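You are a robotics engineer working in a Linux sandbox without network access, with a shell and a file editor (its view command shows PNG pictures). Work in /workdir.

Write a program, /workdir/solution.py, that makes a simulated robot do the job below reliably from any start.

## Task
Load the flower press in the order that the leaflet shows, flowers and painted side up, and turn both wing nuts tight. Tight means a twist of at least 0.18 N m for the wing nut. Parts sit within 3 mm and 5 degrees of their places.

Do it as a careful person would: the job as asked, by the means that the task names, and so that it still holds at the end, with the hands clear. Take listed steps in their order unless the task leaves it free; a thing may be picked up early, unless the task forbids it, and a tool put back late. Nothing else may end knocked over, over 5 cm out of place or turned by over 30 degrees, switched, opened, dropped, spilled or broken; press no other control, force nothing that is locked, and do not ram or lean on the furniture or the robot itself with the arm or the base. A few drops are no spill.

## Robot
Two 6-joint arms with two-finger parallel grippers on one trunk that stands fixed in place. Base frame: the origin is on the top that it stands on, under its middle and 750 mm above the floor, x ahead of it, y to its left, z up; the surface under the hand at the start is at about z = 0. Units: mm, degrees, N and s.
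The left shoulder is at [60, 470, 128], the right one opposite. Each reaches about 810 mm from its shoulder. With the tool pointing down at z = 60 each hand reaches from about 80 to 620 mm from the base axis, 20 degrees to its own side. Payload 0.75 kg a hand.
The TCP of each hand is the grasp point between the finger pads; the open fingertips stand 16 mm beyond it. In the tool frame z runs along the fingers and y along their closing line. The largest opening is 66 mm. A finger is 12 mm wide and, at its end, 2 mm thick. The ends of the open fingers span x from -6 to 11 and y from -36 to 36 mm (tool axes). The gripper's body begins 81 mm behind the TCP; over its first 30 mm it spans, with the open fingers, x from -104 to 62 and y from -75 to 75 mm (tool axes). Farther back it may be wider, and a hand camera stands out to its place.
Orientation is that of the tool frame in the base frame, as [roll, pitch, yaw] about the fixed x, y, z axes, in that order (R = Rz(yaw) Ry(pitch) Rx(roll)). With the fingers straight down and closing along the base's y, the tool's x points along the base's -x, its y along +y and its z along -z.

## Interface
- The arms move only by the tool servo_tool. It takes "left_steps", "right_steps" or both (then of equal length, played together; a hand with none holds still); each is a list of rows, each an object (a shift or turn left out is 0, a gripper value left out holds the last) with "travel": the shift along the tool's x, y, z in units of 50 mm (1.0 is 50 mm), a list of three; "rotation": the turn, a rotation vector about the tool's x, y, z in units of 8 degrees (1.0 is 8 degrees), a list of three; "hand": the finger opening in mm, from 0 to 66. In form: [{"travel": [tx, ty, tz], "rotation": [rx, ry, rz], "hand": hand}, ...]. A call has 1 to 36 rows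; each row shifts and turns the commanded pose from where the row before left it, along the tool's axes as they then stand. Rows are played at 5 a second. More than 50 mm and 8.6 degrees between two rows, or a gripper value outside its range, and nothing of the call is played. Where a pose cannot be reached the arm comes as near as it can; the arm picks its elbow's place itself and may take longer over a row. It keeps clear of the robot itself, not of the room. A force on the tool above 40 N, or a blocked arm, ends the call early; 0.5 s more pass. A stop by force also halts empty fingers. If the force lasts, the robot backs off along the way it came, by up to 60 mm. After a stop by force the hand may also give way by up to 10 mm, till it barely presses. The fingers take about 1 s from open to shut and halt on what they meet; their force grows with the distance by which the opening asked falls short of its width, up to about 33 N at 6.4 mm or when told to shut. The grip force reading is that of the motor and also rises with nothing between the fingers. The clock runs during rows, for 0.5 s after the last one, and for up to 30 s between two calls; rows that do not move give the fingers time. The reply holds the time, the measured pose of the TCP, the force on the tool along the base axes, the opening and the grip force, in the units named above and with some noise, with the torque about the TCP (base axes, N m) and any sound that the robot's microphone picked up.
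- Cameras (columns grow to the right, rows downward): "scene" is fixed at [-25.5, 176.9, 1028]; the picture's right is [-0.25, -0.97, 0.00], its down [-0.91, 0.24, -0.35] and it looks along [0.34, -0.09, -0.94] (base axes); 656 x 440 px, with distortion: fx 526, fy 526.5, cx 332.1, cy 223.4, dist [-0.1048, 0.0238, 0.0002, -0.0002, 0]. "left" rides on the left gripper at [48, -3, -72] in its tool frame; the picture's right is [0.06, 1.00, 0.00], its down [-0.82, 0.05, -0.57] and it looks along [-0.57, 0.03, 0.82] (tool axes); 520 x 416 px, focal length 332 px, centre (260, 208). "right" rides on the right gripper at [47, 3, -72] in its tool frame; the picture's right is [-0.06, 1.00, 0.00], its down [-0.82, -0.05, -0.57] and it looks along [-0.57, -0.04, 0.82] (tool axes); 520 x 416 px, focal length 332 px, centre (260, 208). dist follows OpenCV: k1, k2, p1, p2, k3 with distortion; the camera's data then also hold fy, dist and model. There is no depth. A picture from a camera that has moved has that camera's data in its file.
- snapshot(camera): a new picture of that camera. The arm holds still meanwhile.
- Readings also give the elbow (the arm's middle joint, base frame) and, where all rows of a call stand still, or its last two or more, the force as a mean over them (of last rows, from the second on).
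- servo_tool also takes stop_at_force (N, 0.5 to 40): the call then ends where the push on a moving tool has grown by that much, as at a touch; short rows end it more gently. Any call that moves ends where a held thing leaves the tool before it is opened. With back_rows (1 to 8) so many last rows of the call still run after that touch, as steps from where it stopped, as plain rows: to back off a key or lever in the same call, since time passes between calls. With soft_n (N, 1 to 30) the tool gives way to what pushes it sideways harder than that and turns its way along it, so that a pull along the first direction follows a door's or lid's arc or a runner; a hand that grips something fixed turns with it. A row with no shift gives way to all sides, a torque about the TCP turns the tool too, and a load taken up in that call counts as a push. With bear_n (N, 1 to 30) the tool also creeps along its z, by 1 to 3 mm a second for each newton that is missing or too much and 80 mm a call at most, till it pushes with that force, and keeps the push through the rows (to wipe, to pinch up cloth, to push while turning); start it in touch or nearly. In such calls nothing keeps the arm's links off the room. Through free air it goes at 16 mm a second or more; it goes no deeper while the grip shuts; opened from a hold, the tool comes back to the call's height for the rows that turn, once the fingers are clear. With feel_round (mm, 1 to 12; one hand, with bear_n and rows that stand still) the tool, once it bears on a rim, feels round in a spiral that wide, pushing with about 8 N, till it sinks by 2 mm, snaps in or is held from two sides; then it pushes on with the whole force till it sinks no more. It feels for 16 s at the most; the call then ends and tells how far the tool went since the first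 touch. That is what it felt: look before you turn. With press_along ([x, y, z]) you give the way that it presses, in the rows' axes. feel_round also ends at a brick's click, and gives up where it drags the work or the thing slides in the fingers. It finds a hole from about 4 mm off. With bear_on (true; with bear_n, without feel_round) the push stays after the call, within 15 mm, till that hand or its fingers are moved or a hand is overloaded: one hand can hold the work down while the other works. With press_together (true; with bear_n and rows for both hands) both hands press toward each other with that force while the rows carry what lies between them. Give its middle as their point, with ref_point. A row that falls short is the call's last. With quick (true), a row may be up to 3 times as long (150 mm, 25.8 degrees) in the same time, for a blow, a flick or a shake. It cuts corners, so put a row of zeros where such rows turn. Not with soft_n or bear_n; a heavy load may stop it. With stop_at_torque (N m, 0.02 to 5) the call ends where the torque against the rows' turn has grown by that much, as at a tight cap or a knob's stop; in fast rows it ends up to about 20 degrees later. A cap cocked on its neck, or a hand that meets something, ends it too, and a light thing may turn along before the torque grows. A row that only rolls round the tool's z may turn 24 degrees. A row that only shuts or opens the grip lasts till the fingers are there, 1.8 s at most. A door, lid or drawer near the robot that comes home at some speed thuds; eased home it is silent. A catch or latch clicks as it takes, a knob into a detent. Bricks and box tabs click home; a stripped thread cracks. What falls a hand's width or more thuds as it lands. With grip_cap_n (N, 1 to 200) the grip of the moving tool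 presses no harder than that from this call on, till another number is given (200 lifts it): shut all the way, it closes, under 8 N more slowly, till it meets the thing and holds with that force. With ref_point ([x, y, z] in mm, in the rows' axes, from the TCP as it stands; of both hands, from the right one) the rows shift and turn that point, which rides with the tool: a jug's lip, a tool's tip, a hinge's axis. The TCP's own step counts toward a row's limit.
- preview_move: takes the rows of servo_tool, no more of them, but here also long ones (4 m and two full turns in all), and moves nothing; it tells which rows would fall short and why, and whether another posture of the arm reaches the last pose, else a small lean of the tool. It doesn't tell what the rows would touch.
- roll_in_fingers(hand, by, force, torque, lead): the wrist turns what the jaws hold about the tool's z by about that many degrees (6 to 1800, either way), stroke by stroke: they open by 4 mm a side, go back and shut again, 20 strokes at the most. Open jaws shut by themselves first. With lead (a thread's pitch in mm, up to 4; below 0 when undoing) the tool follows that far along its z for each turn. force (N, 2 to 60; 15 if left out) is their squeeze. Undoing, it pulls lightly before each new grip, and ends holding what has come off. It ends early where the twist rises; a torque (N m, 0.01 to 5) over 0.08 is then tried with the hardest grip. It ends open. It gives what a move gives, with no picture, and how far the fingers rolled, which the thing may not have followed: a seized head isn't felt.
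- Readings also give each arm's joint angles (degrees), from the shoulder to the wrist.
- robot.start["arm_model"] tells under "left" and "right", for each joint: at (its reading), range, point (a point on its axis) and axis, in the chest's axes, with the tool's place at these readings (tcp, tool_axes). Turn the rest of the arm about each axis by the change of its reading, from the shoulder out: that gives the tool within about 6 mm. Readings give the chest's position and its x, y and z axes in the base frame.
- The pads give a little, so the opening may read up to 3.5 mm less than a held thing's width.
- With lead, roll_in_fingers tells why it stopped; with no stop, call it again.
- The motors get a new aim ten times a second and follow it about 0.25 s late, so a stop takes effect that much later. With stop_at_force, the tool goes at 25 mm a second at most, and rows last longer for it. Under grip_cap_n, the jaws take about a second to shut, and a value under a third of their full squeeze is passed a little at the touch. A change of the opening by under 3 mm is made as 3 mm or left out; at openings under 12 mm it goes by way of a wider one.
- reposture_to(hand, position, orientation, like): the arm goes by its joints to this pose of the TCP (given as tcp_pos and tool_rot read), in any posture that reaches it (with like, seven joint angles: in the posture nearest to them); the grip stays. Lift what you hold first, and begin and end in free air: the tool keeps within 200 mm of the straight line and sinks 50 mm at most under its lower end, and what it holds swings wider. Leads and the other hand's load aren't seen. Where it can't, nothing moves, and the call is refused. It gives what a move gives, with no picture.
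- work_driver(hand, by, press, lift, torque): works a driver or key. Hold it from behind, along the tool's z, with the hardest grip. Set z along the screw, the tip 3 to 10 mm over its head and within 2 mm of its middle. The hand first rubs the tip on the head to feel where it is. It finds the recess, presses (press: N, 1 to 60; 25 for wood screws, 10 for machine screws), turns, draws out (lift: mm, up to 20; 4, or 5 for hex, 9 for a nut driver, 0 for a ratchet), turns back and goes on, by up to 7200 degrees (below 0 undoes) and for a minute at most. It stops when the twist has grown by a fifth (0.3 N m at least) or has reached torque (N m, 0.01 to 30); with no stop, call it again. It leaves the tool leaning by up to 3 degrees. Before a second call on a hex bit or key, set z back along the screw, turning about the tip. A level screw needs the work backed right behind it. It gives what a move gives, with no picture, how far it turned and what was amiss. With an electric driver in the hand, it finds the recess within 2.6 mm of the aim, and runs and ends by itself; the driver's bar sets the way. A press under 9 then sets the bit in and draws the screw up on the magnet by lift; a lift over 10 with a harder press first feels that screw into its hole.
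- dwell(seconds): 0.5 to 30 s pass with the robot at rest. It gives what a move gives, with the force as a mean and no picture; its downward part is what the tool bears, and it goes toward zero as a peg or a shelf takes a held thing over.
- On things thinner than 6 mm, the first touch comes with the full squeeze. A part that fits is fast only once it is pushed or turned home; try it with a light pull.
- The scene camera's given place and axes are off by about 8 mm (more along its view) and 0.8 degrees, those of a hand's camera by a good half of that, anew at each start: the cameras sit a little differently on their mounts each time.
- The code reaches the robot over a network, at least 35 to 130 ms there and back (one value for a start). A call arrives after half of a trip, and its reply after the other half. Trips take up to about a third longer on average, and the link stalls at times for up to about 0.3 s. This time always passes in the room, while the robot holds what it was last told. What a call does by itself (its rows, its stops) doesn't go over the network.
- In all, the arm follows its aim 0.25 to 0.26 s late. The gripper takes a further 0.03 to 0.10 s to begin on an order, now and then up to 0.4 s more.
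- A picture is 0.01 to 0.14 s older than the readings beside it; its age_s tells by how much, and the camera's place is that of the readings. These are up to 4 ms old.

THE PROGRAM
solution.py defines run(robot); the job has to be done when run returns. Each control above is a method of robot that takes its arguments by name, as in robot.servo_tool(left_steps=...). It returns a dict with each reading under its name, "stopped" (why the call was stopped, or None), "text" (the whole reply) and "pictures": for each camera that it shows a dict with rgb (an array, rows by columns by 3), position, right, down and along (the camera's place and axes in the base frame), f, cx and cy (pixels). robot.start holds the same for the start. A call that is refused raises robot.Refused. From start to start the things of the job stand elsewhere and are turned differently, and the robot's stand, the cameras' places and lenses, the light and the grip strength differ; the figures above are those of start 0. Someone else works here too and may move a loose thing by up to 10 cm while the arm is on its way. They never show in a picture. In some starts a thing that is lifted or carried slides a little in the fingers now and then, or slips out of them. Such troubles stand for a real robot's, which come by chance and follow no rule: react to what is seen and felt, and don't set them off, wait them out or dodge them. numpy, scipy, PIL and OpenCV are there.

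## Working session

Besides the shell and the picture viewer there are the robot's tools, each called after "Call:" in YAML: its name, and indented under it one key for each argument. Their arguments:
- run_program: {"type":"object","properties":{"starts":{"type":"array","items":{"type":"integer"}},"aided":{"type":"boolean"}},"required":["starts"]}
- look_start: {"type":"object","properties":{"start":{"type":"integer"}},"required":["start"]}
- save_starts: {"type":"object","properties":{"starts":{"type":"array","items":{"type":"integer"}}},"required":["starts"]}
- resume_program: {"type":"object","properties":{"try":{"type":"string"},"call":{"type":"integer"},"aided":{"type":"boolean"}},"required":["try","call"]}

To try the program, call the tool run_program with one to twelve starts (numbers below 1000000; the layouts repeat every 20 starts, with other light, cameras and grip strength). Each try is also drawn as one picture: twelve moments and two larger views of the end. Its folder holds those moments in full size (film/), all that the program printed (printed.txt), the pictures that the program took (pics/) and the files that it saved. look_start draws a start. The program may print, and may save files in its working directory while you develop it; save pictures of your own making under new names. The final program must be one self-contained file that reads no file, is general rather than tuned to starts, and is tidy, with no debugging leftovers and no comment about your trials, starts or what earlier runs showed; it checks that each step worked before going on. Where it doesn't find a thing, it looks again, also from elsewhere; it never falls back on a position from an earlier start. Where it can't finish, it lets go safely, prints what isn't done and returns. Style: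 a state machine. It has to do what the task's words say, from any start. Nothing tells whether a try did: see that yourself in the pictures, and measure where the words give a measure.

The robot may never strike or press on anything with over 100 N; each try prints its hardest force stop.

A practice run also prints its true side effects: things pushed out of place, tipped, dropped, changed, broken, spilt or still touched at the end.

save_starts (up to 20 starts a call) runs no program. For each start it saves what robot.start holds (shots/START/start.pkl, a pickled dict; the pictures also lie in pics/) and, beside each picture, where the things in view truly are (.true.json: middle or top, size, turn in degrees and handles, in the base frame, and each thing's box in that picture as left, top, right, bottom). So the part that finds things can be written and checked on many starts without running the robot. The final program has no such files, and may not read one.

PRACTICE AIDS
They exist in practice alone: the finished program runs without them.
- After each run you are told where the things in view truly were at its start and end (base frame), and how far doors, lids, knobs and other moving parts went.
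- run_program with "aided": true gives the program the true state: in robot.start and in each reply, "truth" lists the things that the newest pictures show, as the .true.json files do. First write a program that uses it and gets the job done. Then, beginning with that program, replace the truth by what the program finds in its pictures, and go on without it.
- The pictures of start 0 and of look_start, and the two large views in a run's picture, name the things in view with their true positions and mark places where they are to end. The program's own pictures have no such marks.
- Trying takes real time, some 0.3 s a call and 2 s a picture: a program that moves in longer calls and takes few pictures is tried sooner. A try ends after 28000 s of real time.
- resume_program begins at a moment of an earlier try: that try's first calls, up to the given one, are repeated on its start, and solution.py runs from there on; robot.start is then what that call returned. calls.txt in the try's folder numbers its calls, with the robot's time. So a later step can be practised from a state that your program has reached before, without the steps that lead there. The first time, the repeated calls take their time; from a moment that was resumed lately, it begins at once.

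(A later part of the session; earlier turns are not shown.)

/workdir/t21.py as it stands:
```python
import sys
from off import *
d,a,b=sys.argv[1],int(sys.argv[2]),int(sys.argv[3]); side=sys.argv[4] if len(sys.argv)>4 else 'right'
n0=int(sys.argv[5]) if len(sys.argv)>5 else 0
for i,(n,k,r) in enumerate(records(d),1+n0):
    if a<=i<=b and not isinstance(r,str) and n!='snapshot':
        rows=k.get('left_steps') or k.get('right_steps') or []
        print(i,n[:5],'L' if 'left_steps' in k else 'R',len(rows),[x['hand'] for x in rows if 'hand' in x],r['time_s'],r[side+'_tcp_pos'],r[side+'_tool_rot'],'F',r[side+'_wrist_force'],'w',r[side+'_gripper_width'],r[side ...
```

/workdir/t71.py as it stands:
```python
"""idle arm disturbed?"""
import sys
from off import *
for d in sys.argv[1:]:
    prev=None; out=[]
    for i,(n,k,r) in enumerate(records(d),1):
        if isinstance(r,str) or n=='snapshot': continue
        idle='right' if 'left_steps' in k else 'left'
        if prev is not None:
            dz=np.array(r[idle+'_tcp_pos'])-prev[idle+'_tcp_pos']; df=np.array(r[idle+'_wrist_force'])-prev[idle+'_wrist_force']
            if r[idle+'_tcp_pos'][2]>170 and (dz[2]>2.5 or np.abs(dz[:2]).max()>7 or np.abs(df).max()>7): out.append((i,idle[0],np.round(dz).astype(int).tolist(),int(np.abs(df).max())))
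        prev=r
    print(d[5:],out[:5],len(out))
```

Call:
run_program:
  starts: [115,116,120,121,122,123,124,125,126,127,130,135]
  aided: true

```text
start 115: the program ran to its end; ended at 1414 s after 742 calls; force stops 0; side effects: none; picture: runs/054_start115/film.png
truly, at the start (base frame, mm): flower press base middle [391.0, -31.0, 41.0], turned -24.0 degrees; corrugated card middle [245.0, 220.0, 16.0], turned -89.0 degrees; lavender blotter middle [391.0, -325.0, 16.0], turned -88.0 degrees; corrugated card middle [319.0, 220.0, 16.0], turned -90.0 degrees; fern blotter middle [241.0, -333.0, 16.0], turned -87.0 degrees; corrugated card middle [395.0, 220.0, 16.0], turned -91.0 degrees; daisy blotter middle [315.0, -329.0, 16.0], turned -86.0 degrees; corrugated card middle [469.0, 220.0, 16.0], turned -92.0 degrees; painted top board middle [465.0, -321.0, 19.0], turned -87.0 degrees; bobbin spacer middle [345.0, 402.0, 7.0], turned -113.0 degrees; washer middle [250.0, -463.0, 15.0], turned -87.0 degrees; bobbin spacer middle [414.0, 400.0, 7.0], turned 70.0 degrees; washer middle [305.0, -460.0, 15.0], turned -87.0 degrees; wing nut middle [360.0, -455.0, 12.0], turned 111.0 degrees; wing nut middle [490.0, -468.0, 12.0], turned 3.0 degrees; card tray middle [357.0, 255.0, 7.0], turned -90.0 degrees
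truly, at the end (base frame, mm): flower press base middle [390.0, -30.0, 41.0], turned -24.0 degrees; corrugated card middle [389.0, -30.0, 18.0], turned -23.0 degrees; lavender blotter middle [390.0, -29.0, 22.0], turned 156.0 degrees; corrugated card middle [389.0, -31.0, 26.0], turned -24.0 degrees; fern blotter middle [389.0, -29.0, 30.0], turned 156.0 degrees; corrugated card middle [390.0, -30.0, 34.0], turned -24.0 degrees; daisy blotter middle [390.0, -29.0, 38.0], turned 156.0 degrees; corrugated card middle [389.0, -30.0, 42.0], turned -24.0 degrees; painted top board middle [389.0, -31.0, 49.0], turned 155.0 degrees; bobbin spacer middle [328.0, -3.0, 60.0], turned -49.0 degrees; washer middle [452.0, -58.0, 68.0], turned -53.0 degrees; bobbin spacer middle [452.0, -58.0, 60.0], turned 127.0 degrees; washer middle [327.0, -3.0, 68.0], turned -113.0 degrees; wing nut middle [328.0, -2.0, 79.0], turned -139.0 degrees; wing nut middle [452.0, -58.0, 79.0], turned -138.0 degrees; card tray middle [359.0, 258.0, 7.0], turned -90.0 degrees
The card is in its place.
The lavender is in its place.
The card is in its place.
The fern is in its place.
The card is in its place.
The daisy is in its place.
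The card is in its place.
The board is in its place.
The spacer is in its place.
The spacer is in its place.
The washer is in its place.
The washer is in its place.
The nut is in its place.
The nut is in its place.
The near nut is tight: the wrist reads 0.49 N m.
The far nut is tight: the wrist reads 0.49 N m.
The near nut is tight: the wrist reads 0.42 N m.
The press is loaded and tight.

start 116: the program ran to its end; ended at 1302 s after 735 calls; force stops 0; side effects: none; picture: runs/054_start116/film.png
truly, at the start (base frame, mm): flower press base middle [386.0, 17.0, 41.0], turned -155.0 degrees; corrugated card middle [244.0, 278.0, 16.0], turned -86.0 degrees; lavender blotter middle [395.0, -220.0, 16.0], turned -91.0 degrees; corrugated card middle [318.0, 282.0, 16.0], turned -87.0 degrees; fern blotter middle [245.0, -220.0, 16.0], turned -90.0 degrees; corrugated card middle [394.0, 286.0, 16.0], turned -88.0 degrees; daisy blotter middle [319.0, -220.0, 16.0], turned -89.0 degrees; corrugated card middle [468.0, 289.0, 16.0], turned -89.0 degrees; painted top board middle [469.0, -220.0, 19.0], turned -90.0 degrees; bobbin spacer middle [290.0, 411.0, 12.0], turned -87.0 degrees; washer middle [247.0, -350.0, 15.0], turned -90.0 degrees; bobbin spacer middle [344.0, 429.0, 12.0], turned 9.0 degrees; washer middle [302.0, -350.0, 15.0], turned -90.0 degrees; wing nut middle [360.0, -397.0, 9.0], turned 124.0 degrees; wing nut middle [425.0, -405.0, 6.0], turned -176.0 degrees; card tray middle [354.0, 319.0, 7.0], turned -87.0 degrees
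truly, at the end (base frame, mm): flower press base middle [386.0, 12.0, 41.0], turned -153.0 degrees; corrugated card middle [387.0, 12.0, 18.0], turned 27.0 degrees; lavender blotter middle [386.0, 13.0, 22.0], turned -153.0 degrees; corrugated card middle [387.0, 12.0, 26.0], turned 27.0 degrees; fern blotter middle [387.0, 13.0, 30.0], turned -153.0 degrees; corrugated card middle [387.0, 12.0, 34.0], turned 27.0 degrees; daisy blotter middle [387.0, 13.0, 38.0], turned -153.0 degrees; corrugated card middle [387.0, 12.0, 42.0], turned 27.0 degrees; painted top board middle [386.0, 13.0, 49.0], turned -154.0 degrees; bobbin spacer middle [446.0, 43.0, 60.0], turned -40.0 degrees; washer middle [447.0, 43.0, 68.0], turned -158.0 degrees; bobbin spacer middle [325.0, -18.0, 60.0], turned 117.0 degrees; washer middle [325.0, -18.0, 68.0], turned -11.0 degrees; wing nut middle [325.0, -18.0, 79.0], turned -105.0 degrees; wing nut middle [447.0, 43.0, 79.0], turned -86.0 degrees; blotter tray middle [356.0, -256.0, 9.0], turned -90.0 degrees
The card is in its place.
The lavender is in its place.
The card is in its place.
The fern is in its place.
The card is in its place.
The daisy is in its place.
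The card is in its place.
The board is in its place.
The spacer is in its place.
The spacer is in its place.
The washer is in its place.
The washer is in its place.
The nut is in its place.
The nut is in its place.
tighten: the wrist was stopped while turning a nut
The near nut is tight: the wrist reads 0.42 N m.
The far nut is tight: the wrist reads 0.43 N m.
The near nut is tight: the wrist reads 0.43 N m.
The press is loaded and tight.

start 120: the program ran to its end; ended at 1360 s after 736 calls; force stops 0; side effects: none; picture: runs/054_start120/film.png
truly, at the start (base frame, mm): flower press base middle [343.0, -36.0, 41.0], turned 4.0 degrees; corrugated card middle [241.0, 291.0, 16.0], turned -84.0 degrees; lavender blotter middle [395.0, -220.0, 16.0], turned -91.0 degrees; corrugated card middle [315.0, 297.0, 16.0], turned -85.0 degrees; fern blotter middle [245.0, -220.0, 16.0], turned -90.0 degrees; corrugated card middle [391.0, 304.0, 16.0], turned -86.0 degrees; daisy blotter middle [319.0, -220.0, 16.0], turned -89.0 degrees; corrugated card middle [464.0, 310.0, 16.0], turned -87.0 degrees; painted top board middle [469.0, -220.0, 19.0], turned -90.0 degrees; bobbin spacer middle [344.0, 447.0, 12.0], turned -91.0 degrees; washer middle [247.0, -350.0, 15.0], turned -90.0 degrees; bobbin spacer middle [390.0, 429.0, 12.0], turned 105.0 degrees; washer middle [302.0, -350.0, 15.0], turned -90.0 degrees; wing nut middle [356.0, -377.0, 12.0], turned -28.0 degrees; wing nut middle [549.0, -217.0, 6.0], turned 83.0 degrees; blotter tray middle [357.0, -255.0, 9.0], turned -90.0 degrees
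truly, at the end (base frame, mm): flower press base middle [337.0, -34.0, 41.0], turned 5.0 degrees; corrugated card middle [338.0, -35.0, 18.0], turned 5.0 degrees; lavender blotter middle [338.0, -34.0, 22.0], turned -175.0 degrees; corrugated card middle [338.0, -35.0, 26.0], turned 5.0 degrees; fern blotter middle [338.0, -34.0, 30.0], turned -176.0 degrees; corrugated card middle [338.0, -35.0, 34.0], turned 5.0 degrees; daisy blotter middle [338.0, -33.0, 38.0], turned -175.0 degrees; corrugated card middle [338.0, -35.0, 42.0], turned 5.0 degrees; painted top board middle [336.0, -34.0, 49.0], turned -176.0 degrees; bobbin spacer middle [270.0, -39.0, 60.0], turned -19.0 degrees; washer middle [404.0, -28.0, 68.0], turned 180.0 degrees; bobbin spacer middle [405.0, -29.0, 60.0], turned 72.0 degrees; washer middle [269.0, -39.0, 68.0], turned 160.0 degrees; wing nut middle [405.0, -29.0, 79.0], turned -106.0 degrees; wing nut middle [270.0, -40.0, 79.0], turned -118.0 degrees; blotter tray middle [357.0, -258.0, 9.0], turned -91.0 degrees
The card is in its place.
The lavender is in its place.
The card is in its place.
The fern is in its place.
The card is in its place.
The daisy is in its place.
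The card is in its place.
The board is in its place.
The spacer is in its place.
The spacer is in its place.
The washer is in its place.
The washer is in its place.
The nut is in its place.
The nut is in its place.
The near nut is tight: the wrist reads 0.48 N m.
The far nut is tight: the wrist reads 0.44 N m.
The near nut is tight: the wrist reads 0.57 N m.
The press is loaded and tight.

start 121: the program ran to its end; ended at 1275 s after 707 calls; force stops 0; side effects: none; picture: runs/054_start121/film.png
truly, at the start (base frame, mm): flower press base middle [374.0, -65.0, 41.0], turned -160.0 degrees; corrugated card middle [222.0, 215.0, 16.0], turned -89.0 degrees; lavender blotter middle [389.0, -293.0, 16.0], turned -91.0 degrees; corrugated card middle [296.0, 214.0, 16.0], turned -90.0 degrees; fern blotter middle [239.0, -293.0, 16.0], turned -90.0 degrees; corrugated card middle [372.0, 214.0, 16.0], turned -91.0 degrees; daisy blotter middle [313.0, -293.0, 16.0], turned -89.0 degrees; corrugated card middle [446.0, 213.0, 16.0], turned -92.0 degrees; painted top board middle [463.0, -293.0, 19.0], turned -90.0 degrees; bobbin spacer middle [386.0, 401.0, 7.0], turned 44.0 degrees; washer middle [241.0, -423.0, 15.0], turned -90.0 degrees; bobbin spacer middle [310.0, 334.0, 12.0], turned -9.0 degrees; washer middle [296.0, -423.0, 15.0], turned -90.0 degrees; wing nut middle [349.0, -449.0, 12.0], turned 108.0 degrees; wing nut middle [501.0, -470.0, 9.0], turned 156.0 degrees; blotter tray middle [351.0, -328.0, 9.0], turned -90.0 degrees
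truly, at the end (base frame, mm): flower press base middle [371.0, -63.0, 41.0], turned -161.0 degrees; corrugated card middle [371.0, -64.0, 18.0], turned 19.0 degrees; lavender blotter middle [370.0, -63.0, 22.0], turned -161.0 degrees; corrugated card middle [370.0, -64.0, 26.0], turned 19.0 degrees; fern blotter middle [370.0, -63.0, 30.0], turned -161.0 degrees; corrugated card middle [370.0, -64.0, 34.0], turned 19.0 degrees; daisy blotter middle [369.0, -63.0, 38.0], turned -161.0 degrees; corrugated card middle [371.0, -64.0, 42.0], turned 19.0 degrees; painted top board middle [370.0, -64.0, 49.0], turned -161.0 degrees; bobbin spacer middle [434.0, -42.0, 60.0], turned 132.0 degrees; washer middle [434.0, -41.0, 68.0], turned -93.0 degrees; bobbin spacer middle [306.0, -87.0, 60.0], turned 47.0 degrees; washer middle [306.0, -86.0, 68.0], turned -94.0 degrees; wing nut middle [435.0, -41.0, 79.0], turned -101.0 degrees; wing nut middle [306.0, -86.0, 79.0], turned -90.0 degrees; card tray middle [334.0, 250.0, 7.0], turned -90.0 degrees
The card is in its place.
The lavender is in its place.
The card is in its place.
The fern is in its place.
The card is in its place.
The daisy is in its place.
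The card is in its place.
The board is in its place.
The spacer is in its place.
The spacer is in its place.
The washer is in its place.
The washer is in its place.
The nut is in its place.
The nut is in its place.
The near nut is tight: the wrist reads 0.42 N m.
The far nut is tight: the wrist reads 0.50 N m.
The near nut is tight: the wrist reads 0.42 N m.
The press is loaded and tight.

start 122: the program ran to its end; ended at 1580 s after 880 calls; force stops 0; side effects: none; picture: runs/054_start122/film.png
truly, at the start (base frame, mm): flower press base middle [304.0, 21.0, 41.0], turned -134.0 degrees; corrugated card middle [245.0, 320.0, 16.0], turned -89.0 degrees; lavender blotter middle [395.0, -220.0, 16.0], turned -91.0 degrees; corrugated card middle [319.0, 320.0, 16.0], turned -89.0 degrees; fern blotter middle [245.0, -220.0, 16.0], turned -90.0 degrees; corrugated card middle [395.0, 320.0, 16.0], turned -91.0 degrees; daisy blotter middle [319.0, -220.0, 16.0], turned -89.0 degrees; corrugated card middle [469.0, 320.0, 16.0], turned -91.0 degrees; painted top board middle [469.0, -220.0, 19.0], turned -90.0 degrees; bobbin spacer middle [297.0, 450.0, 12.0], turned -90.0 degrees; bobbin spacer middle [429.0, 502.0, 7.0], turned -131.0 degrees; washer middle [302.0, -350.0, 15.0], turned -90.0 degrees; wing nut middle [406.0, -367.0, 12.0], turned 71.0 degrees; wing nut middle [509.0, -419.0, 6.0], turned -5.0 degrees; card tray middle [357.0, 355.0, 7.0], turned -90.0 degrees; blotter tray middle [357.0, -255.0, 9.0], turned -90.0 degrees
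truly, at the end (base frame, mm): flower press base middle [297.0, 10.0, 41.0], turned -134.0 degrees; corrugated card middle [298.0, 11.0, 18.0], turned 46.0 degrees; lavender blotter middle [297.0, 11.0, 22.0], turned -134.0 degrees; corrugated card middle [299.0, 10.0, 42.0], turned 46.0 degrees; fern blotter middle [298.0, 11.0, 30.0], turned -134.0 degrees; corrugated card middle [298.0, 10.0, 26.0], turned 46.0 degrees; daisy blotter middle [298.0, 11.0, 38.0], turned -134.0 degrees; corrugated card middle [298.0, 10.0, 34.0], turned 46.0 degrees; painted top board middle [298.0, 10.0, 49.0], turned -135.0 degrees; bobbin spacer middle [251.0, -39.0, 60.0], turned -41.0 degrees; washer middle [344.0, 58.0, 68.0], turned -135.0 degrees; bobbin spacer middle [344.0, 59.0, 60.0], turned -153.0 degrees; washer middle [250.0, -39.0, 68.0], turned 7.0 degrees; wing nut middle [250.0, -39.0, 79.0], turned -84.0 degrees; wing nut middle [344.0, 59.0, 79.0], turned -77.0 degrees; blotter tray middle [356.0, -257.0, 9.0], turned -90.0 degrees
fetch_base: the base does not come to the work place
The card is in its place.
The lavender is in its place.
fit_part: the base is not where it was
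The card is in its place.
The fern is in its place.
The card is in its place.
The daisy is in its place.
The card is in its place.
The board is in its place.
The spacer is in its place.
The spacer is in its place.
The washer is in its place.
The washer is in its place.
The nut is in its place.
The nut is in its place.
The near nut is tight: the wrist reads 0.51 N m.
The far nut is tight: the wrist reads 0.46 N m.
The near nut is tight: the wrist reads 0.44 N m.
The press is loaded and tight.

start 123: the program ran to its end; ended at 1414 s after 742 calls; force stops 0; side effects: none; picture: runs/054_start123/film.png
truly, at the start (base frame, mm): flower press base middle [294.0, -68.0, 41.0], turned 74.0 degrees; corrugated card middle [245.0, 220.0, 16.0], turned -89.0 degrees; lavender blotter middle [395.0, -320.0, 16.0], turned -91.0 degrees; corrugated card middle [319.0, 220.0, 16.0], turned -90.0 degrees; fern blotter middle [245.0, -320.0, 16.0], turned -90.0 degrees; corrugated card middle [395.0, 220.0, 16.0], turned -91.0 degrees; daisy blotter middle [319.0, -320.0, 16.0], turned -89.0 degrees; corrugated card middle [469.0, 220.0, 16.0], turned -92.0 degrees; painted top board middle [469.0, -320.0, 19.0], turned -90.0 degrees; washer middle [247.0, -450.0, 15.0], turned -90.0 degrees; bobbin spacer middle [386.0, 370.0, 12.0], turned -90.0 degrees; washer middle [302.0, -450.0, 15.0], turned -90.0 degrees; wing nut middle [340.0, -445.0, 12.0], turned 135.0 degrees; wing nut middle [533.0, -335.0, 6.0], turned 9.0 degrees; card tray middle [357.0, 255.0, 7.0], turned -90.0 degrees; blotter tray middle [357.0, -355.0, 9.0], turned -90.0 degrees
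truly, at the end (base frame, mm): flower press base middle [288.0, -64.0, 41.0], turned 74.0 degrees; corrugated card middle [290.0, -64.0, 18.0], turned 74.0 degrees; lavender blotter middle [289.0, -63.0, 22.0], turned -106.0 degrees; corrugated card middle [289.0, -65.0, 26.0], turned 75.0 degrees; fern blotter middle [289.0, -64.0, 30.0], turned -106.0 degrees; corrugated card middle [289.0, -64.0, 34.0], turned 75.0 degrees; daisy blotter middle [289.0, -64.0, 38.0], turned -105.0 degrees; corrugated card middle [290.0, -64.0, 42.0], turned 74.0 degrees; painted top board middle [289.0, -64.0, 49.0], turned -106.0 degrees; bobbin spacer middle [270.0, -130.0, 60.0], turned 104.0 degrees; washer middle [270.0, -130.0, 68.0], turned -86.0 degrees; bobbin spacer middle [307.0, 0.0, 60.0], turned -85.0 degrees; washer middle [307.0, 1.0, 68.0], turned -23.0 degrees; wing nut middle [270.0, -130.0, 79.0], turned -48.0 degrees; wing nut middle [307.0, 1.0, 79.0], turned -41.0 degrees; card tray middle [358.0, 257.0, 7.0], turned -90.0 degrees
The card is in its place.
The lavender is in its place.
The card is in its place.
The fern is in its place.
The card is in its place.
The daisy is in its place.
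The card is in its place.
The board is in its place.
The spacer is in its place.
The spacer is in its place.
The washer is in its place.
The washer is in its place.
The nut is in its place.
The nut is in its place.
tighten: the wrist was stopped while turning a nut
The near nut is tight: the wrist reads 0.46 N m.
The far nut is tight: the wrist reads 0.46 N m.
The near nut is tight: the wrist reads 0.57 N m.
The press is loaded and tight.

start 124: the program ran to its end; ended at 1257 s after 681 calls; force stops 0; side effects: none; picture: runs/054_start124/film.png
truly, at the start (base frame, mm): flower press base middle [277.0, 19.0, 41.0], turned -30.0 degrees; corrugated card middle [247.0, 286.0, 16.0], turned -86.0 degrees; lavender blotter middle [392.0, -258.0, 16.0], turned -91.0 degrees; corrugated card middle [321.0, 289.0, 16.0], turned -87.0 degrees; fern blotter middle [242.0, -258.0, 16.0], turned -90.0 degrees; corrugated card middle [397.0, 292.0, 16.0], turned -88.0 degrees; daisy blotter middle [316.0, -258.0, 16.0], turned -89.0 degrees; corrugated card middle [470.0, 296.0, 16.0], turned -89.0 degrees; painted top board middle [466.0, -257.0, 19.0], turned -90.0 degrees; bobbin spacer middle [293.0, 418.0, 12.0], turned -88.0 degrees; washer middle [245.0, -388.0, 15.0], turned -90.0 degrees; bobbin spacer middle [377.0, 435.0, 12.0], turned 113.0 degrees; washer middle [300.0, -388.0, 15.0], turned -90.0 degrees; wing nut middle [402.0, -389.0, 12.0], turned -28.0 degrees; wing nut middle [551.0, -210.0, 6.0], turned 99.0 degrees; blotter tray middle [355.0, -293.0, 9.0], turned -90.0 degrees
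truly, at the end (base frame, mm): flower press base middle [242.0, -212.0, 53.0], turned 133.0 degrees; corrugated card middle [242.0, -212.0, 30.0], turned 133.0 degrees; lavender blotter middle [241.0, -213.0, 34.0], turned -46.0 degrees; corrugated card middle [242.0, -212.0, 38.0], turned 133.0 degrees; fern blotter middle [241.0, -213.0, 42.0], turned -47.0 degrees; corrugated card middle [242.0, -212.0, 46.0], turned 133.0 degrees; daisy blotter middle [241.0, -213.0, 50.0], turned -47.0 degrees; corrugated card middle [242.0, -212.0, 54.0], turned 133.0 degrees; painted top board middle [242.0, -213.0, 61.0], turned -48.0 degrees; bobbin spacer middle [195.0, -164.0, 72.0], turned 73.0 degrees; washer middle [195.0, -164.0, 80.0], turned -11.0 degrees; bobbin spacer middle [289.0, -263.0, 72.0], turned -166.0 degrees; washer middle [289.0, -262.0, 80.0], turned 59.0 degrees; wing nut middle [195.0, -163.0, 97.0], turned 46.0 degrees; wing nut middle [289.0, -262.0, 91.0], turned 36.0 degrees; blotter tray middle [353.0, -296.0, 9.0], turned -90.0 degrees
The card is in its place.
The lavender is in its place.
The card is in its place.
The fern is in its place.
The card is in its place.
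The daisy is in its place.
The card is in its place.
The board is in its place.
The spacer is in its place.
The spacer is in its place.
The washer is in its place.
The washer is in its place.
The nut is in its place.
The nut is in its place.
tighten: the wrist was stopped while turning a nut
check_base: the base is not to be seen
check_base: the base is not to be seen
check_base: the base is not to be seen
check_base: the base is not to be seen
check_base: the base is not to be seen
Not done: tighten a nut, tighten a nut, tighten a nut, put the press back

start 125: the program ran to its end; ended at 1139 s after 661 calls; force stops 0; side effects: none; picture: runs/054_start125/film.png
truly, at the start (base frame, mm): flower press base middle [285.0, 87.0, 41.0], turned -153.0 degrees; corrugated card middle [229.0, 323.0, 16.0], turned -92.0 degrees; lavender blotter middle [395.0, -220.0, 16.0], turned -91.0 degrees; corrugated card middle [303.0, 318.0, 16.0], turned -93.0 degrees; fern blotter middle [245.0, -220.0, 16.0], turned -90.0 degrees; corrugated card middle [379.0, 313.0, 16.0], turned -94.0 degrees; daisy blotter middle [319.0, -220.0, 16.0], turned -89.0 degrees; corrugated card middle [453.0, 308.0, 16.0], turned -95.0 degrees; painted top board middle [469.0, -220.0, 19.0], turned -90.0 degrees; bobbin spacer middle [290.0, 449.0, 12.0], turned -94.0 degrees; bobbin spacer middle [401.0, 465.0, 12.0], turned -4.0 degrees; washer middle [302.0, -350.0, 15.0], turned -90.0 degrees; wing nut middle [377.0, -348.0, 15.0], turned -10.0 degrees; wing nut middle [466.0, -346.0, 12.0], turned -90.0 degrees; card tray middle [343.0, 350.0, 7.0], turned -94.0 degrees; blotter tray middle [357.0, -255.0, 9.0], turned -90.0 degrees
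truly, at the end (base frame, mm): flower press base middle [283.0, 78.0, 41.0], turned -153.0 degrees; corrugated card middle [285.0, 77.0, 18.0], turned 27.0 degrees; lavender blotter middle [283.0, 79.0, 22.0], turned -153.0 degrees; corrugated card middle [285.0, 77.0, 26.0], turned 27.0 degrees; fern blotter middle [284.0, 79.0, 30.0], turned -153.0 degrees; corrugated card middle [285.0, 78.0, 34.0], turned 27.0 degrees; daisy blotter middle [284.0, 79.0, 38.0], turned -153.0 degrees; corrugated card middle [284.0, 77.0, 42.0], turned 27.0 degrees; painted top board middle [284.0, 78.0, 49.0], turned -154.0 degrees; bobbin spacer middle [223.0, 48.0, 60.0], turned 5.0 degrees; washer middle [343.0, 108.0, 68.0], turned -131.0 degrees; bobbin spacer middle [344.0, 108.0, 60.0], turned 113.0 degrees; washer middle [223.0, 47.0, 68.0], turned -87.0 degrees; wing nut middle [223.0, 47.0, 79.0], turned -92.0 degrees; wing nut middle [344.0, 108.0, 79.0], turned -84.0 degrees; blotter tray middle [355.0, -255.0, 9.0], turned -91.0 degrees
The card is in its place.
The lavender is in its place.
The card is in its place.
The fern is in its place.
The card is in its place.
The daisy is in its place.
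The card is in its place.
The board is in its place.
The spacer is in its place.
The spacer is in its place.
The washer is in its place.
The washer is in its place.
The nut is in its place.
The nut is in its place.
The near nut is tight: the wrist reads 0.42 N m.
The far nut is tight: the wrist reads 0.44 N m.
The near nut is tight: the wrist reads 0.49 N m.
The press is loaded and tight.

start 126: the program ran to its end; ended at 1251 s after 682 calls; force stops 0; side effects: none; picture: runs/054_start126/film.png
truly, at the start (base frame, mm): flower press base middle [274.0, 21.0, 41.0], turned -9.0 degrees; corrugated card middle [221.0, 338.0, 16.0], turned -90.0 degrees; lavender blotter middle [390.0, -215.0, 16.0], turned -93.0 degrees; corrugated card middle [295.0, 335.0, 16.0], turned -91.0 degrees; fern blotter middle [241.0, -211.0, 16.0], turned -92.0 degrees; corrugated card middle [371.0, 333.0, 16.0], turned -92.0 degrees; daisy blotter middle [315.0, -213.0, 16.0], turned -91.0 degrees; corrugated card middle [445.0, 331.0, 16.0], turned -93.0 degrees; painted top board middle [464.0, -217.0, 19.0], turned -92.0 degrees; bobbin spacer middle [336.0, 476.0, 12.0], turned 67.0 degrees; washer middle [239.0, -341.0, 15.0], turned -92.0 degrees; bobbin spacer middle [379.0, 490.0, 12.0], turned 179.0 degrees; washer middle [294.0, -342.0, 15.0], turned -92.0 degrees; wing nut middle [369.0, -342.0, 15.0], turned -12.0 degrees; wing nut middle [556.0, -272.0, 6.0], turned -34.0 degrees; blotter tray middle [352.0, -249.0, 9.0], turned -92.0 degrees
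truly, at the end (base frame, mm): flower press base middle [275.0, 6.0, 41.0], turned -3.0 degrees; corrugated card middle [276.0, 6.0, 18.0], turned -3.0 degrees; lavender blotter middle [276.0, 7.0, 22.0], turned 177.0 degrees; corrugated card middle [276.0, 5.0, 26.0], turned -3.0 degrees; fern blotter middle [276.0, 6.0, 30.0], turned 177.0 degrees; corrugated card middle [275.0, 5.0, 34.0], turned -3.0 degrees; daisy blotter middle [275.0, 7.0, 38.0], turned 177.0 degrees; corrugated card middle [274.0, 6.0, 42.0], turned -3.0 degrees; painted top board middle [274.0, 6.0, 49.0], turned 176.0 degrees; bobbin spacer middle [342.0, 2.0, 60.0], turned 62.0 degrees; washer middle [207.0, 9.0, 68.0], turned -163.0 degrees; bobbin spacer middle [207.0, 10.0, 60.0], turned -93.0 degrees; washer middle [342.0, 2.0, 68.0], turned 153.0 degrees; wing nut middle [207.0, 9.0, 79.0], turned -120.0 degrees; wing nut middle [343.0, 3.0, 79.0], turned -130.0 degrees; blotter tray middle [352.0, -251.0, 9.0], turned -92.0 degrees
The card is in its place.
The lavender is in its place.
The card is in its place.
The fern is in its place.
The card is in its place.
The daisy is in its place.
The card is in its place.
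The board is in its place.
The spacer is in its place.
The spacer is in its place.
The washer is in its place.
The washer is in its place.
The nut is in its place.
The nut is in its place.
The near nut is tight: the wrist reads 0.47 N m.
The far nut is tight: the wrist reads 0.48 N m.
The near nut is tight: the wrist reads 0.48 N m.
The press is loaded and tight.

start 127: the program ran to its end; ended at 1294 s after 706 calls; force stops 0; side effects: none; picture: runs/054_start127/film.png
truly, at the start (base frame, mm): flower press base middle [282.0, -72.0, 41.0], turned -148.0 degrees; corrugated card middle [233.0, 221.0, 16.0], turned -90.0 degrees; lavender blotter middle [396.0, -298.0, 16.0], turned -94.0 degrees; corrugated card middle [307.0, 220.0, 16.0], turned -91.0 degrees; fern blotter middle [246.0, -290.0, 16.0], turned -93.0 degrees; corrugated card middle [383.0, 219.0, 16.0], turned -92.0 degrees; daisy blotter middle [320.0, -294.0, 16.0], turned -92.0 degrees; corrugated card middle [457.0, 217.0, 16.0], turned -93.0 degrees; painted top board middle [470.0, -302.0, 19.0], turned -93.0 degrees; bobbin spacer middle [287.0, 350.0, 12.0], turned -91.0 degrees; washer middle [242.0, -420.0, 15.0], turned -93.0 degrees; bobbin spacer middle [344.0, 340.0, 12.0], turned 164.0 degrees; washer middle [297.0, -423.0, 15.0], turned -93.0 degrees; wing nut middle [390.0, -436.0, 12.0], turned 94.0 degrees; wing nut middle [567.0, -385.0, 6.0], turned -172.0 degrees; card tray middle [346.0, 254.0, 7.0], turned -91.0 degrees
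truly, at the end (base frame, mm): flower press base middle [279.0, -70.0, 41.0], turned -147.0 degrees; corrugated card middle [279.0, -71.0, 18.0], turned 33.0 degrees; lavender blotter middle [278.0, -70.0, 22.0], turned -148.0 degrees; corrugated card middle [279.0, -70.0, 26.0], turned 33.0 degrees; fern blotter middle [279.0, -70.0, 30.0], turned -147.0 degrees; corrugated card middle [279.0, -71.0, 34.0], turned 33.0 degrees; daisy blotter middle [278.0, -70.0, 38.0], turned -147.0 degrees; corrugated card middle [279.0, -71.0, 42.0], turned 33.0 degrees; painted top board middle [278.0, -71.0, 49.0], turned -148.0 degrees; bobbin spacer middle [221.0, -107.0, 60.0], turned -35.0 degrees; washer middle [221.0, -107.0, 68.0], turned -85.0 degrees; bobbin spacer middle [335.0, -33.0, 60.0], turned -118.0 degrees; washer middle [336.0, -34.0, 68.0], turned -66.0 degrees; wing nut middle [336.0, -34.0, 79.0], turned -77.0 degrees; wing nut middle [221.0, -107.0, 79.0], turned -93.0 degrees; card tray middle [346.0, 255.0, 7.0], turned -91.0 degrees
The card is in its place.
The lavender is in its place.
The card is in its place.
The fern is in its place.
The card is in its place.
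The daisy is in its place.
The card is in its place.
The board is in its place.
The spacer is in its place.
The spacer is in its place.
The washer is in its place.
The washer is in its place.
The nut is in its place.
The nut is in its place.
The near nut is tight: the wrist reads 0.44 N m.
The far nut is tight: the wrist reads 0.43 N m.
The near nut is tight: the wrist reads 0.60 N m.
The press is loaded and tight.

start 130: the program ran to its end; ended at 1393 s after 736 calls; force stops 0; side effects: none; picture: runs/054_start130/film.png
truly, at the start (base frame, mm): flower press base middle [295.0, -10.0, 41.0], turned -177.0 degrees; corrugated card middle [233.0, 228.0, 16.0], turned -94.0 degrees; lavender blotter middle [395.0, -320.0, 16.0], turned -91.0 degrees; corrugated card middle [307.0, 221.0, 16.0], turned -95.0 degrees; fern blotter middle [245.0, -320.0, 16.0], turned -90.0 degrees; corrugated card middle [383.0, 213.0, 16.0], turned -96.0 degrees; daisy blotter middle [319.0, -320.0, 16.0], turned -89.0 degrees; corrugated card middle [456.0, 206.0, 16.0], turned -97.0 degrees; painted top board middle [469.0, -320.0, 19.0], turned -90.0 degrees; bobbin spacer middle [298.0, 352.0, 12.0], turned -96.0 degrees; washer middle [247.0, -450.0, 15.0], turned -90.0 degrees; bobbin spacer middle [388.0, 370.0, 12.0], turned -41.0 degrees; washer middle [302.0, -450.0, 15.0], turned -90.0 degrees; wing nut middle [377.0, -448.0, 15.0], turned -10.0 degrees; wing nut middle [609.0, -418.0, 6.0], turned 148.0 degrees; card tray middle [348.0, 252.0, 7.0], turned -96.0 degrees
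truly, at the end (base frame, mm): flower press base middle [284.0, -9.0, 41.0], turned 176.0 degrees; corrugated card middle [285.0, -10.0, 18.0], turned -4.0 degrees; lavender blotter middle [285.0, -8.0, 22.0], turned 176.0 degrees; corrugated card middle [285.0, -10.0, 26.0], turned -4.0 degrees; fern blotter middle [285.0, -8.0, 30.0], turned 176.0 degrees; corrugated card middle [284.0, -9.0, 34.0], turned -4.0 degrees; daisy blotter middle [285.0, -9.0, 38.0], turned 175.0 degrees; corrugated card middle [284.0, -10.0, 42.0], turned -4.0 degrees; painted top board middle [283.0, -9.0, 49.0], turned 175.0 degrees; bobbin spacer middle [216.0, -4.0, 60.0], turned -121.0 degrees; washer middle [216.0, -4.0, 68.0], turned -29.0 degrees; bobbin spacer middle [351.0, -14.0, 60.0], turned 48.0 degrees; washer middle [351.0, -13.0, 68.0], turned -55.0 degrees; wing nut middle [216.0, -4.0, 79.0], turned -121.0 degrees; wing nut middle [352.0, -14.0, 79.0], turned -115.0 degrees; card tray middle [349.0, 255.0, 7.0], turned -96.0 degrees
The card is in its place.
The lavender is in its place.
The card is in its place.
The fern is in its place.
The card is in its place.
The daisy is in its place.
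The card is in its place.
The board is in its place.
The spacer is in its place.
The spacer is in its place.
The washer is in its place.
The washer is in its place.
The nut is in its place.
The nut is in its place.
The near nut is tight: the wrist reads 0.50 N m.
The far nut is tight: the wrist reads 0.51 N m.
The near nut is tight: the wrist reads 0.48 N m.
The press is loaded and tight.

start 135: the program ran to its end; ended at 1516 s after 783 calls; force stops 0; side effects: none; picture: runs/054_start135/film.png
truly, at the start (base frame, mm): flower press base middle [391.0, -31.0, 41.0], turned -24.0 degrees; corrugated card middle [245.0, 220.0, 16.0], turned -89.0 degrees; lavender blotter middle [391.0, -325.0, 16.0], turned -88.0 degrees; corrugated card middle [319.0, 220.0, 16.0], turned -90.0 degrees; fern blotter middle [241.0, -333.0, 16.0], turned -87.0 degrees; corrugated card middle [395.0, 220.0, 16.0], turned -91.0 degrees; daisy blotter middle [315.0, -329.0, 16.0], turned -86.0 degrees; corrugated card middle [469.0, 220.0, 16.0], turned -92.0 degrees; painted top board middle [465.0, -321.0, 19.0], turned -87.0 degrees; bobbin spacer middle [345.0, 402.0, 7.0], turned -113.0 degrees; washer middle [250.0, -463.0, 15.0], turned -87.0 degrees; bobbin spacer middle [414.0, 400.0, 7.0], turned 70.0 degrees; washer middle [305.0, -460.0, 15.0], turned -87.0 degrees; wing nut middle [360.0, -455.0, 12.0], turned 111.0 degrees; wing nut middle [490.0, -468.0, 12.0], turned 3.0 degrees; card tray middle [357.0, 255.0, 7.0], turned -90.0 degrees
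truly, at the end (base frame, mm): flower press base middle [391.0, -30.0, 41.0], turned -25.0 degrees; corrugated card middle [390.0, -30.0, 18.0], turned -25.0 degrees; lavender blotter middle [390.0, -29.0, 22.0], turned 155.0 degrees; corrugated card middle [390.0, -30.0, 26.0], turned -25.0 degrees; fern blotter middle [390.0, -29.0, 30.0], turned 155.0 degrees; corrugated card middle [390.0, -30.0, 34.0], turned -25.0 degrees; daisy blotter middle [390.0, -29.0, 38.0], turned 155.0 degrees; corrugated card middle [390.0, -29.0, 42.0], turned -25.0 degrees; painted top board middle [390.0, -29.0, 49.0], turned 154.0 degrees; bobbin spacer middle [329.0, 0.0, 60.0], turned -49.0 degrees; washer middle [329.0, 0.0, 68.0], turned -48.0 degrees; bobbin spacer middle [452.0, -58.0, 60.0], turned 132.0 degrees; washer middle [452.0, -58.0, 68.0], turned -109.0 degrees; wing nut middle [329.0, -1.0, 79.0], turned -146.0 degrees; wing nut middle [453.0, -58.0, 79.0], turned -140.0 degrees; card tray middle [363.0, 256.0, 7.0], turned -91.0 degrees
The card is in its place.
The lavender is in its place.
The card is in its place.
The fern is in its place.
The card is in its place.
The daisy is in its place.
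The card is in its place.
The board is in its place.
The spacer is in its place.
The spacer is in its place.
The washer is in its place.
The washer is in its place.
The nut is in its place.
The nut is in its place.
The near nut is tight: the wrist reads 0.44 N m.
The far nut is tight: the wrist reads 0.47 N m.
The near nut is tight: the wrist reads 0.59 N m.
The press is loaded and tight.
```

```bash
cd /workdir; grep -B6 -m1 TROUBLE runs/054_start124/out.txt | cut -c1-230; c=$(grep -m1 TROUBLE runs/054_start124/out.txt | awk '{print $4}'); python3 t21.py runs/054_start124 $((c-10)) $((c+7)) right | cut -c1-150;  python3 t21.py runs/054_start124 $((c-10)) $((c+7)) left | cut -c1-120 | tail -12; python3 t71.py runs/054_*
```

```text
  meet 1092 q6 -43 [-2.02 -0.3   6.61] dyaw -0.3 0.89 57.0 [204.96   9.98  85.82] [([269.0, -6.0, 41.0], -12.0, 0)] [([335.0, -20.0, 85.0], -100.0, 0), ([202.0, 9.0, 80.0], -38.0, 0)]
  stroke 1100 1735.5537006291213 207.0 [0.0, -0.01, -0.02, 0.09, 0.03, 0.01, 0.03, 0.02, 0.06, 0.03] None 19.9
  meet 1103 q6 -37 [-1.09 -0.73  8.09] dyaw 1.5 0.88 57.0 [204.89  10.04  85.05] [([269.0, -6.0, 41.0], -12.0, 0)] [([335.0, -20.0, 85.0], -100.0, 0), ([202.0, 8.0, 80.0], 138.0, 0)]
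  stroke 1112 1922.5537006291213 207.0 [0.0, 0.06, 0.01, 0.03, 0.08, 0.0, 0.03, 0.06, 0.03, 0.03] None 19.9
  meet 1116 q6 -32 [-1.82 -0.12  8.74] dyaw 2.9 0.91 59.0 [205.12  10.45  84.51] [([269.0, -6.0, 41.0], -12.0, 0)] [([335.0, -20.0, 85.0], -100.0, 0), ([202.0, 9.0, 79.0], -45.0, 0)]
  stroke 1125 2109.5537006291215 161.0 [0.0, 0.0, 0.09, 0.04, 0.0, 0.06, 0.06, 0.1] stopped in row 1 (right hand): the held thing left the tool; the commanded pose is now the measured one 19.6
TROUBLE 1127 call 588 tighten the wrist was stopped while turning a nut None
578 servo R 10 [48.0] 1115.7 [207.2, 2.3, 92.7] [179.9, -1.3, -74.7] F [-1.0, -0.4, -1.2] w 48.3 0.1 
580 servo R 2 [20.0] 1117.2 [206.7, 2.2, 92.7] [179.7, -1.3, -70.0] F [1.2, 3.4, 1.3] w 20.3 0.0 
581 servo R 1 [] 1118.2 [207.6, 1.9, 92.7] [-179.7, -1.3, -92.6] F [0.2, 0.3, -0.6] w 20.3 0.2 
582 servo R 1 [] 1119.1 [209.5, 2.2, 92.8] [-179.2, -0.9, -115.7] F [-0.4, -2.3, -0.1] w 20.3 1.1 
583 servo R 1 [] 1120.4 [208.7, 1.5, 93.3] [-178.9, -0.8, -138.7] F [-1.1, -4.6, -2.1] w 19.9 0.1 
584 servo R 1 [] 1121.7 [208.0, 1.4, 93.2] [-178.6, -0.3, -161.9] F [0.9, 2.9, 1.4] w 19.6 0.0 
585 servo R 1 [] 1122.5 [205.8, 1.8, 93.3] [-178.5, 0.2, 176.0] F [-1.1, -3.0, -0.2] w 20.6 2.8 
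586 servo R 1 [] 1123.2 [205.5, 1.9, 93.3] [-178.7, 0.7, 153.1] F [-0.1, 0.7, 1.4] w 21.0 4.0 
587 servo R 1 [] 1124.6 [203.2, 2.9, 94.5] [-179.2, 1.3, 131.6] F [-2.9, -7.8, -3.3] w 19.6 0.6 stopped in row 1 (right hand): the held thing left the
588 servo R 3 [48.0] 1127.0 [198.4, 4.9, 95.4] [-179.5, 1.4, 132.8] F [0.7, 2.1, 0.5] w 47.6 0.0 
589 servo R 3 [63.6] 1128.6 [196.2, 5.1, 95.4] [-179.3, 1.4, 132.8] F [-3.5, -3.2, -2.2] w 63.3 0.0 
590 servo R 2 [] 1129.6 [201.5, 1.3, 113.0] [-178.0, 2.1, 131.4] F [0.1, -5.2, -6.2] w 63.7 0.7 
591 servo R 21 [66.0] 1134.4 [268.7, -209.8, 191.6] [178.7, -1.8, -91.9] F [4.7, 6.9, -3.4] w 63.3 0.0 
592 servo L 3 [0.0] 1135.5 [268.6, -210.0, 191.6] [178.7, -1.8, -91.9] F [5.7, 6.7, -3.6] w 63.3 0.0 
593 servo L 6 [] 1137.3 [268.4, -210.2, 191.7] [178.7, -1.9, -91.9] F [4.9, 5.1, -4.1] w 63.3 0.1 
594 servo L 8 [66.0] 1139.5 [268.3, -210.5, 191.5] [178.6, -1.9, -91.9] F [3.5, 5.6, -3.6] w 63.3 0.0 
595 servo L 6 [66.0] 1141.3 [268.2, -210.7, 191.6] [178.6, -1.9, -91.9] F [3.6, 5.0, -3.7] w 63.3 0.1 
584 servo R 1 [] 1121.7 [369.6, 10.4, 36.4] [-177.4, 36.2, 83.5] F [-0.3, -1.1, 12.2] w 0.0 24.2 
585 servo R 1 [] 1122.5 [369.6, 10.4, 36.4] [-177.4, 36.2, 83.5] F [0.0, -0.2, 12.2] w 0.0 24.2 
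586 servo R 1 [] 1123.2 [369.6, 10.4, 36.4] [-177.4, 36.2, 83.5] F [-0.6, 0.0, 11.6] w 0.0 24.5 
587 servo R 1 [] 1124.6 [369.7, 10.6, 36.7] [-177.3, 36.2, 83.6] F [-3.7, 4.2, -0.7] w 0.0 23.7 stopped in row 1 (right 
588 servo R 3 [48.0] 1127.0 [370.0, 10.6, 36.9] [-177.3, 36.2, 83.6] F [-1.4, -0.2, 0.7] w 0.0 24.0 
589 servo R 3 [63.6] 1128.6 [370.6, 10.9, 36.9] [-177.4, 36.2, 83.6] F [0.1, -0.1, -0.7] w 0.0 24.1 
590 servo R 2 [] 1129.6 [371.4, 11.3, 37.6] [-177.3, 36.3, 83.8] F [-0.6, 0.7, 0.3] w 0.0 23.5 
591 servo R 21 [66.0] 1134.4 [371.4, 11.5, 37.3] [-177.4, 36.2, 83.7] F [-1.1, 0.7, 0.4] w 0.0 24.2 
592 servo L 3 [0.0] 1135.5 [371.3, 11.5, 37.3] [-177.4, 36.2, 83.7] F [-0.2, 0.7, 0.0] w 0.0 24.4 
593 servo L 6 [] 1137.3 [383.8, 73.6, 120.4] [-177.0, 36.6, 83.8] F [7.0, -6.9, -2.7] w 0.0 24.4 
594 servo L 8 [66.0] 1139.5 [266.6, 202.6, 199.2] [-179.1, 0.9, 91.0] F [3.4, -4.0, -0.7] w 66.1 0.0 
595 servo L 6 [66.0] 1141.3 [268.8, 331.1, 199.5] [-179.4, 1.7, 90.6] F [4.5, -3.2, 1.5] w 66.1 0.0 
054_start115 [] 0
054_start116 [] 0
054_start120 [] 0
054_start121 [] 0
054_start122 [] 0
054_start123 [] 0
054_start124 [] 0
054_start125 [] 0
054_start126 [] 0
054_start127 [] 0
054_start130 [] 0
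054_start135 [] 0
```

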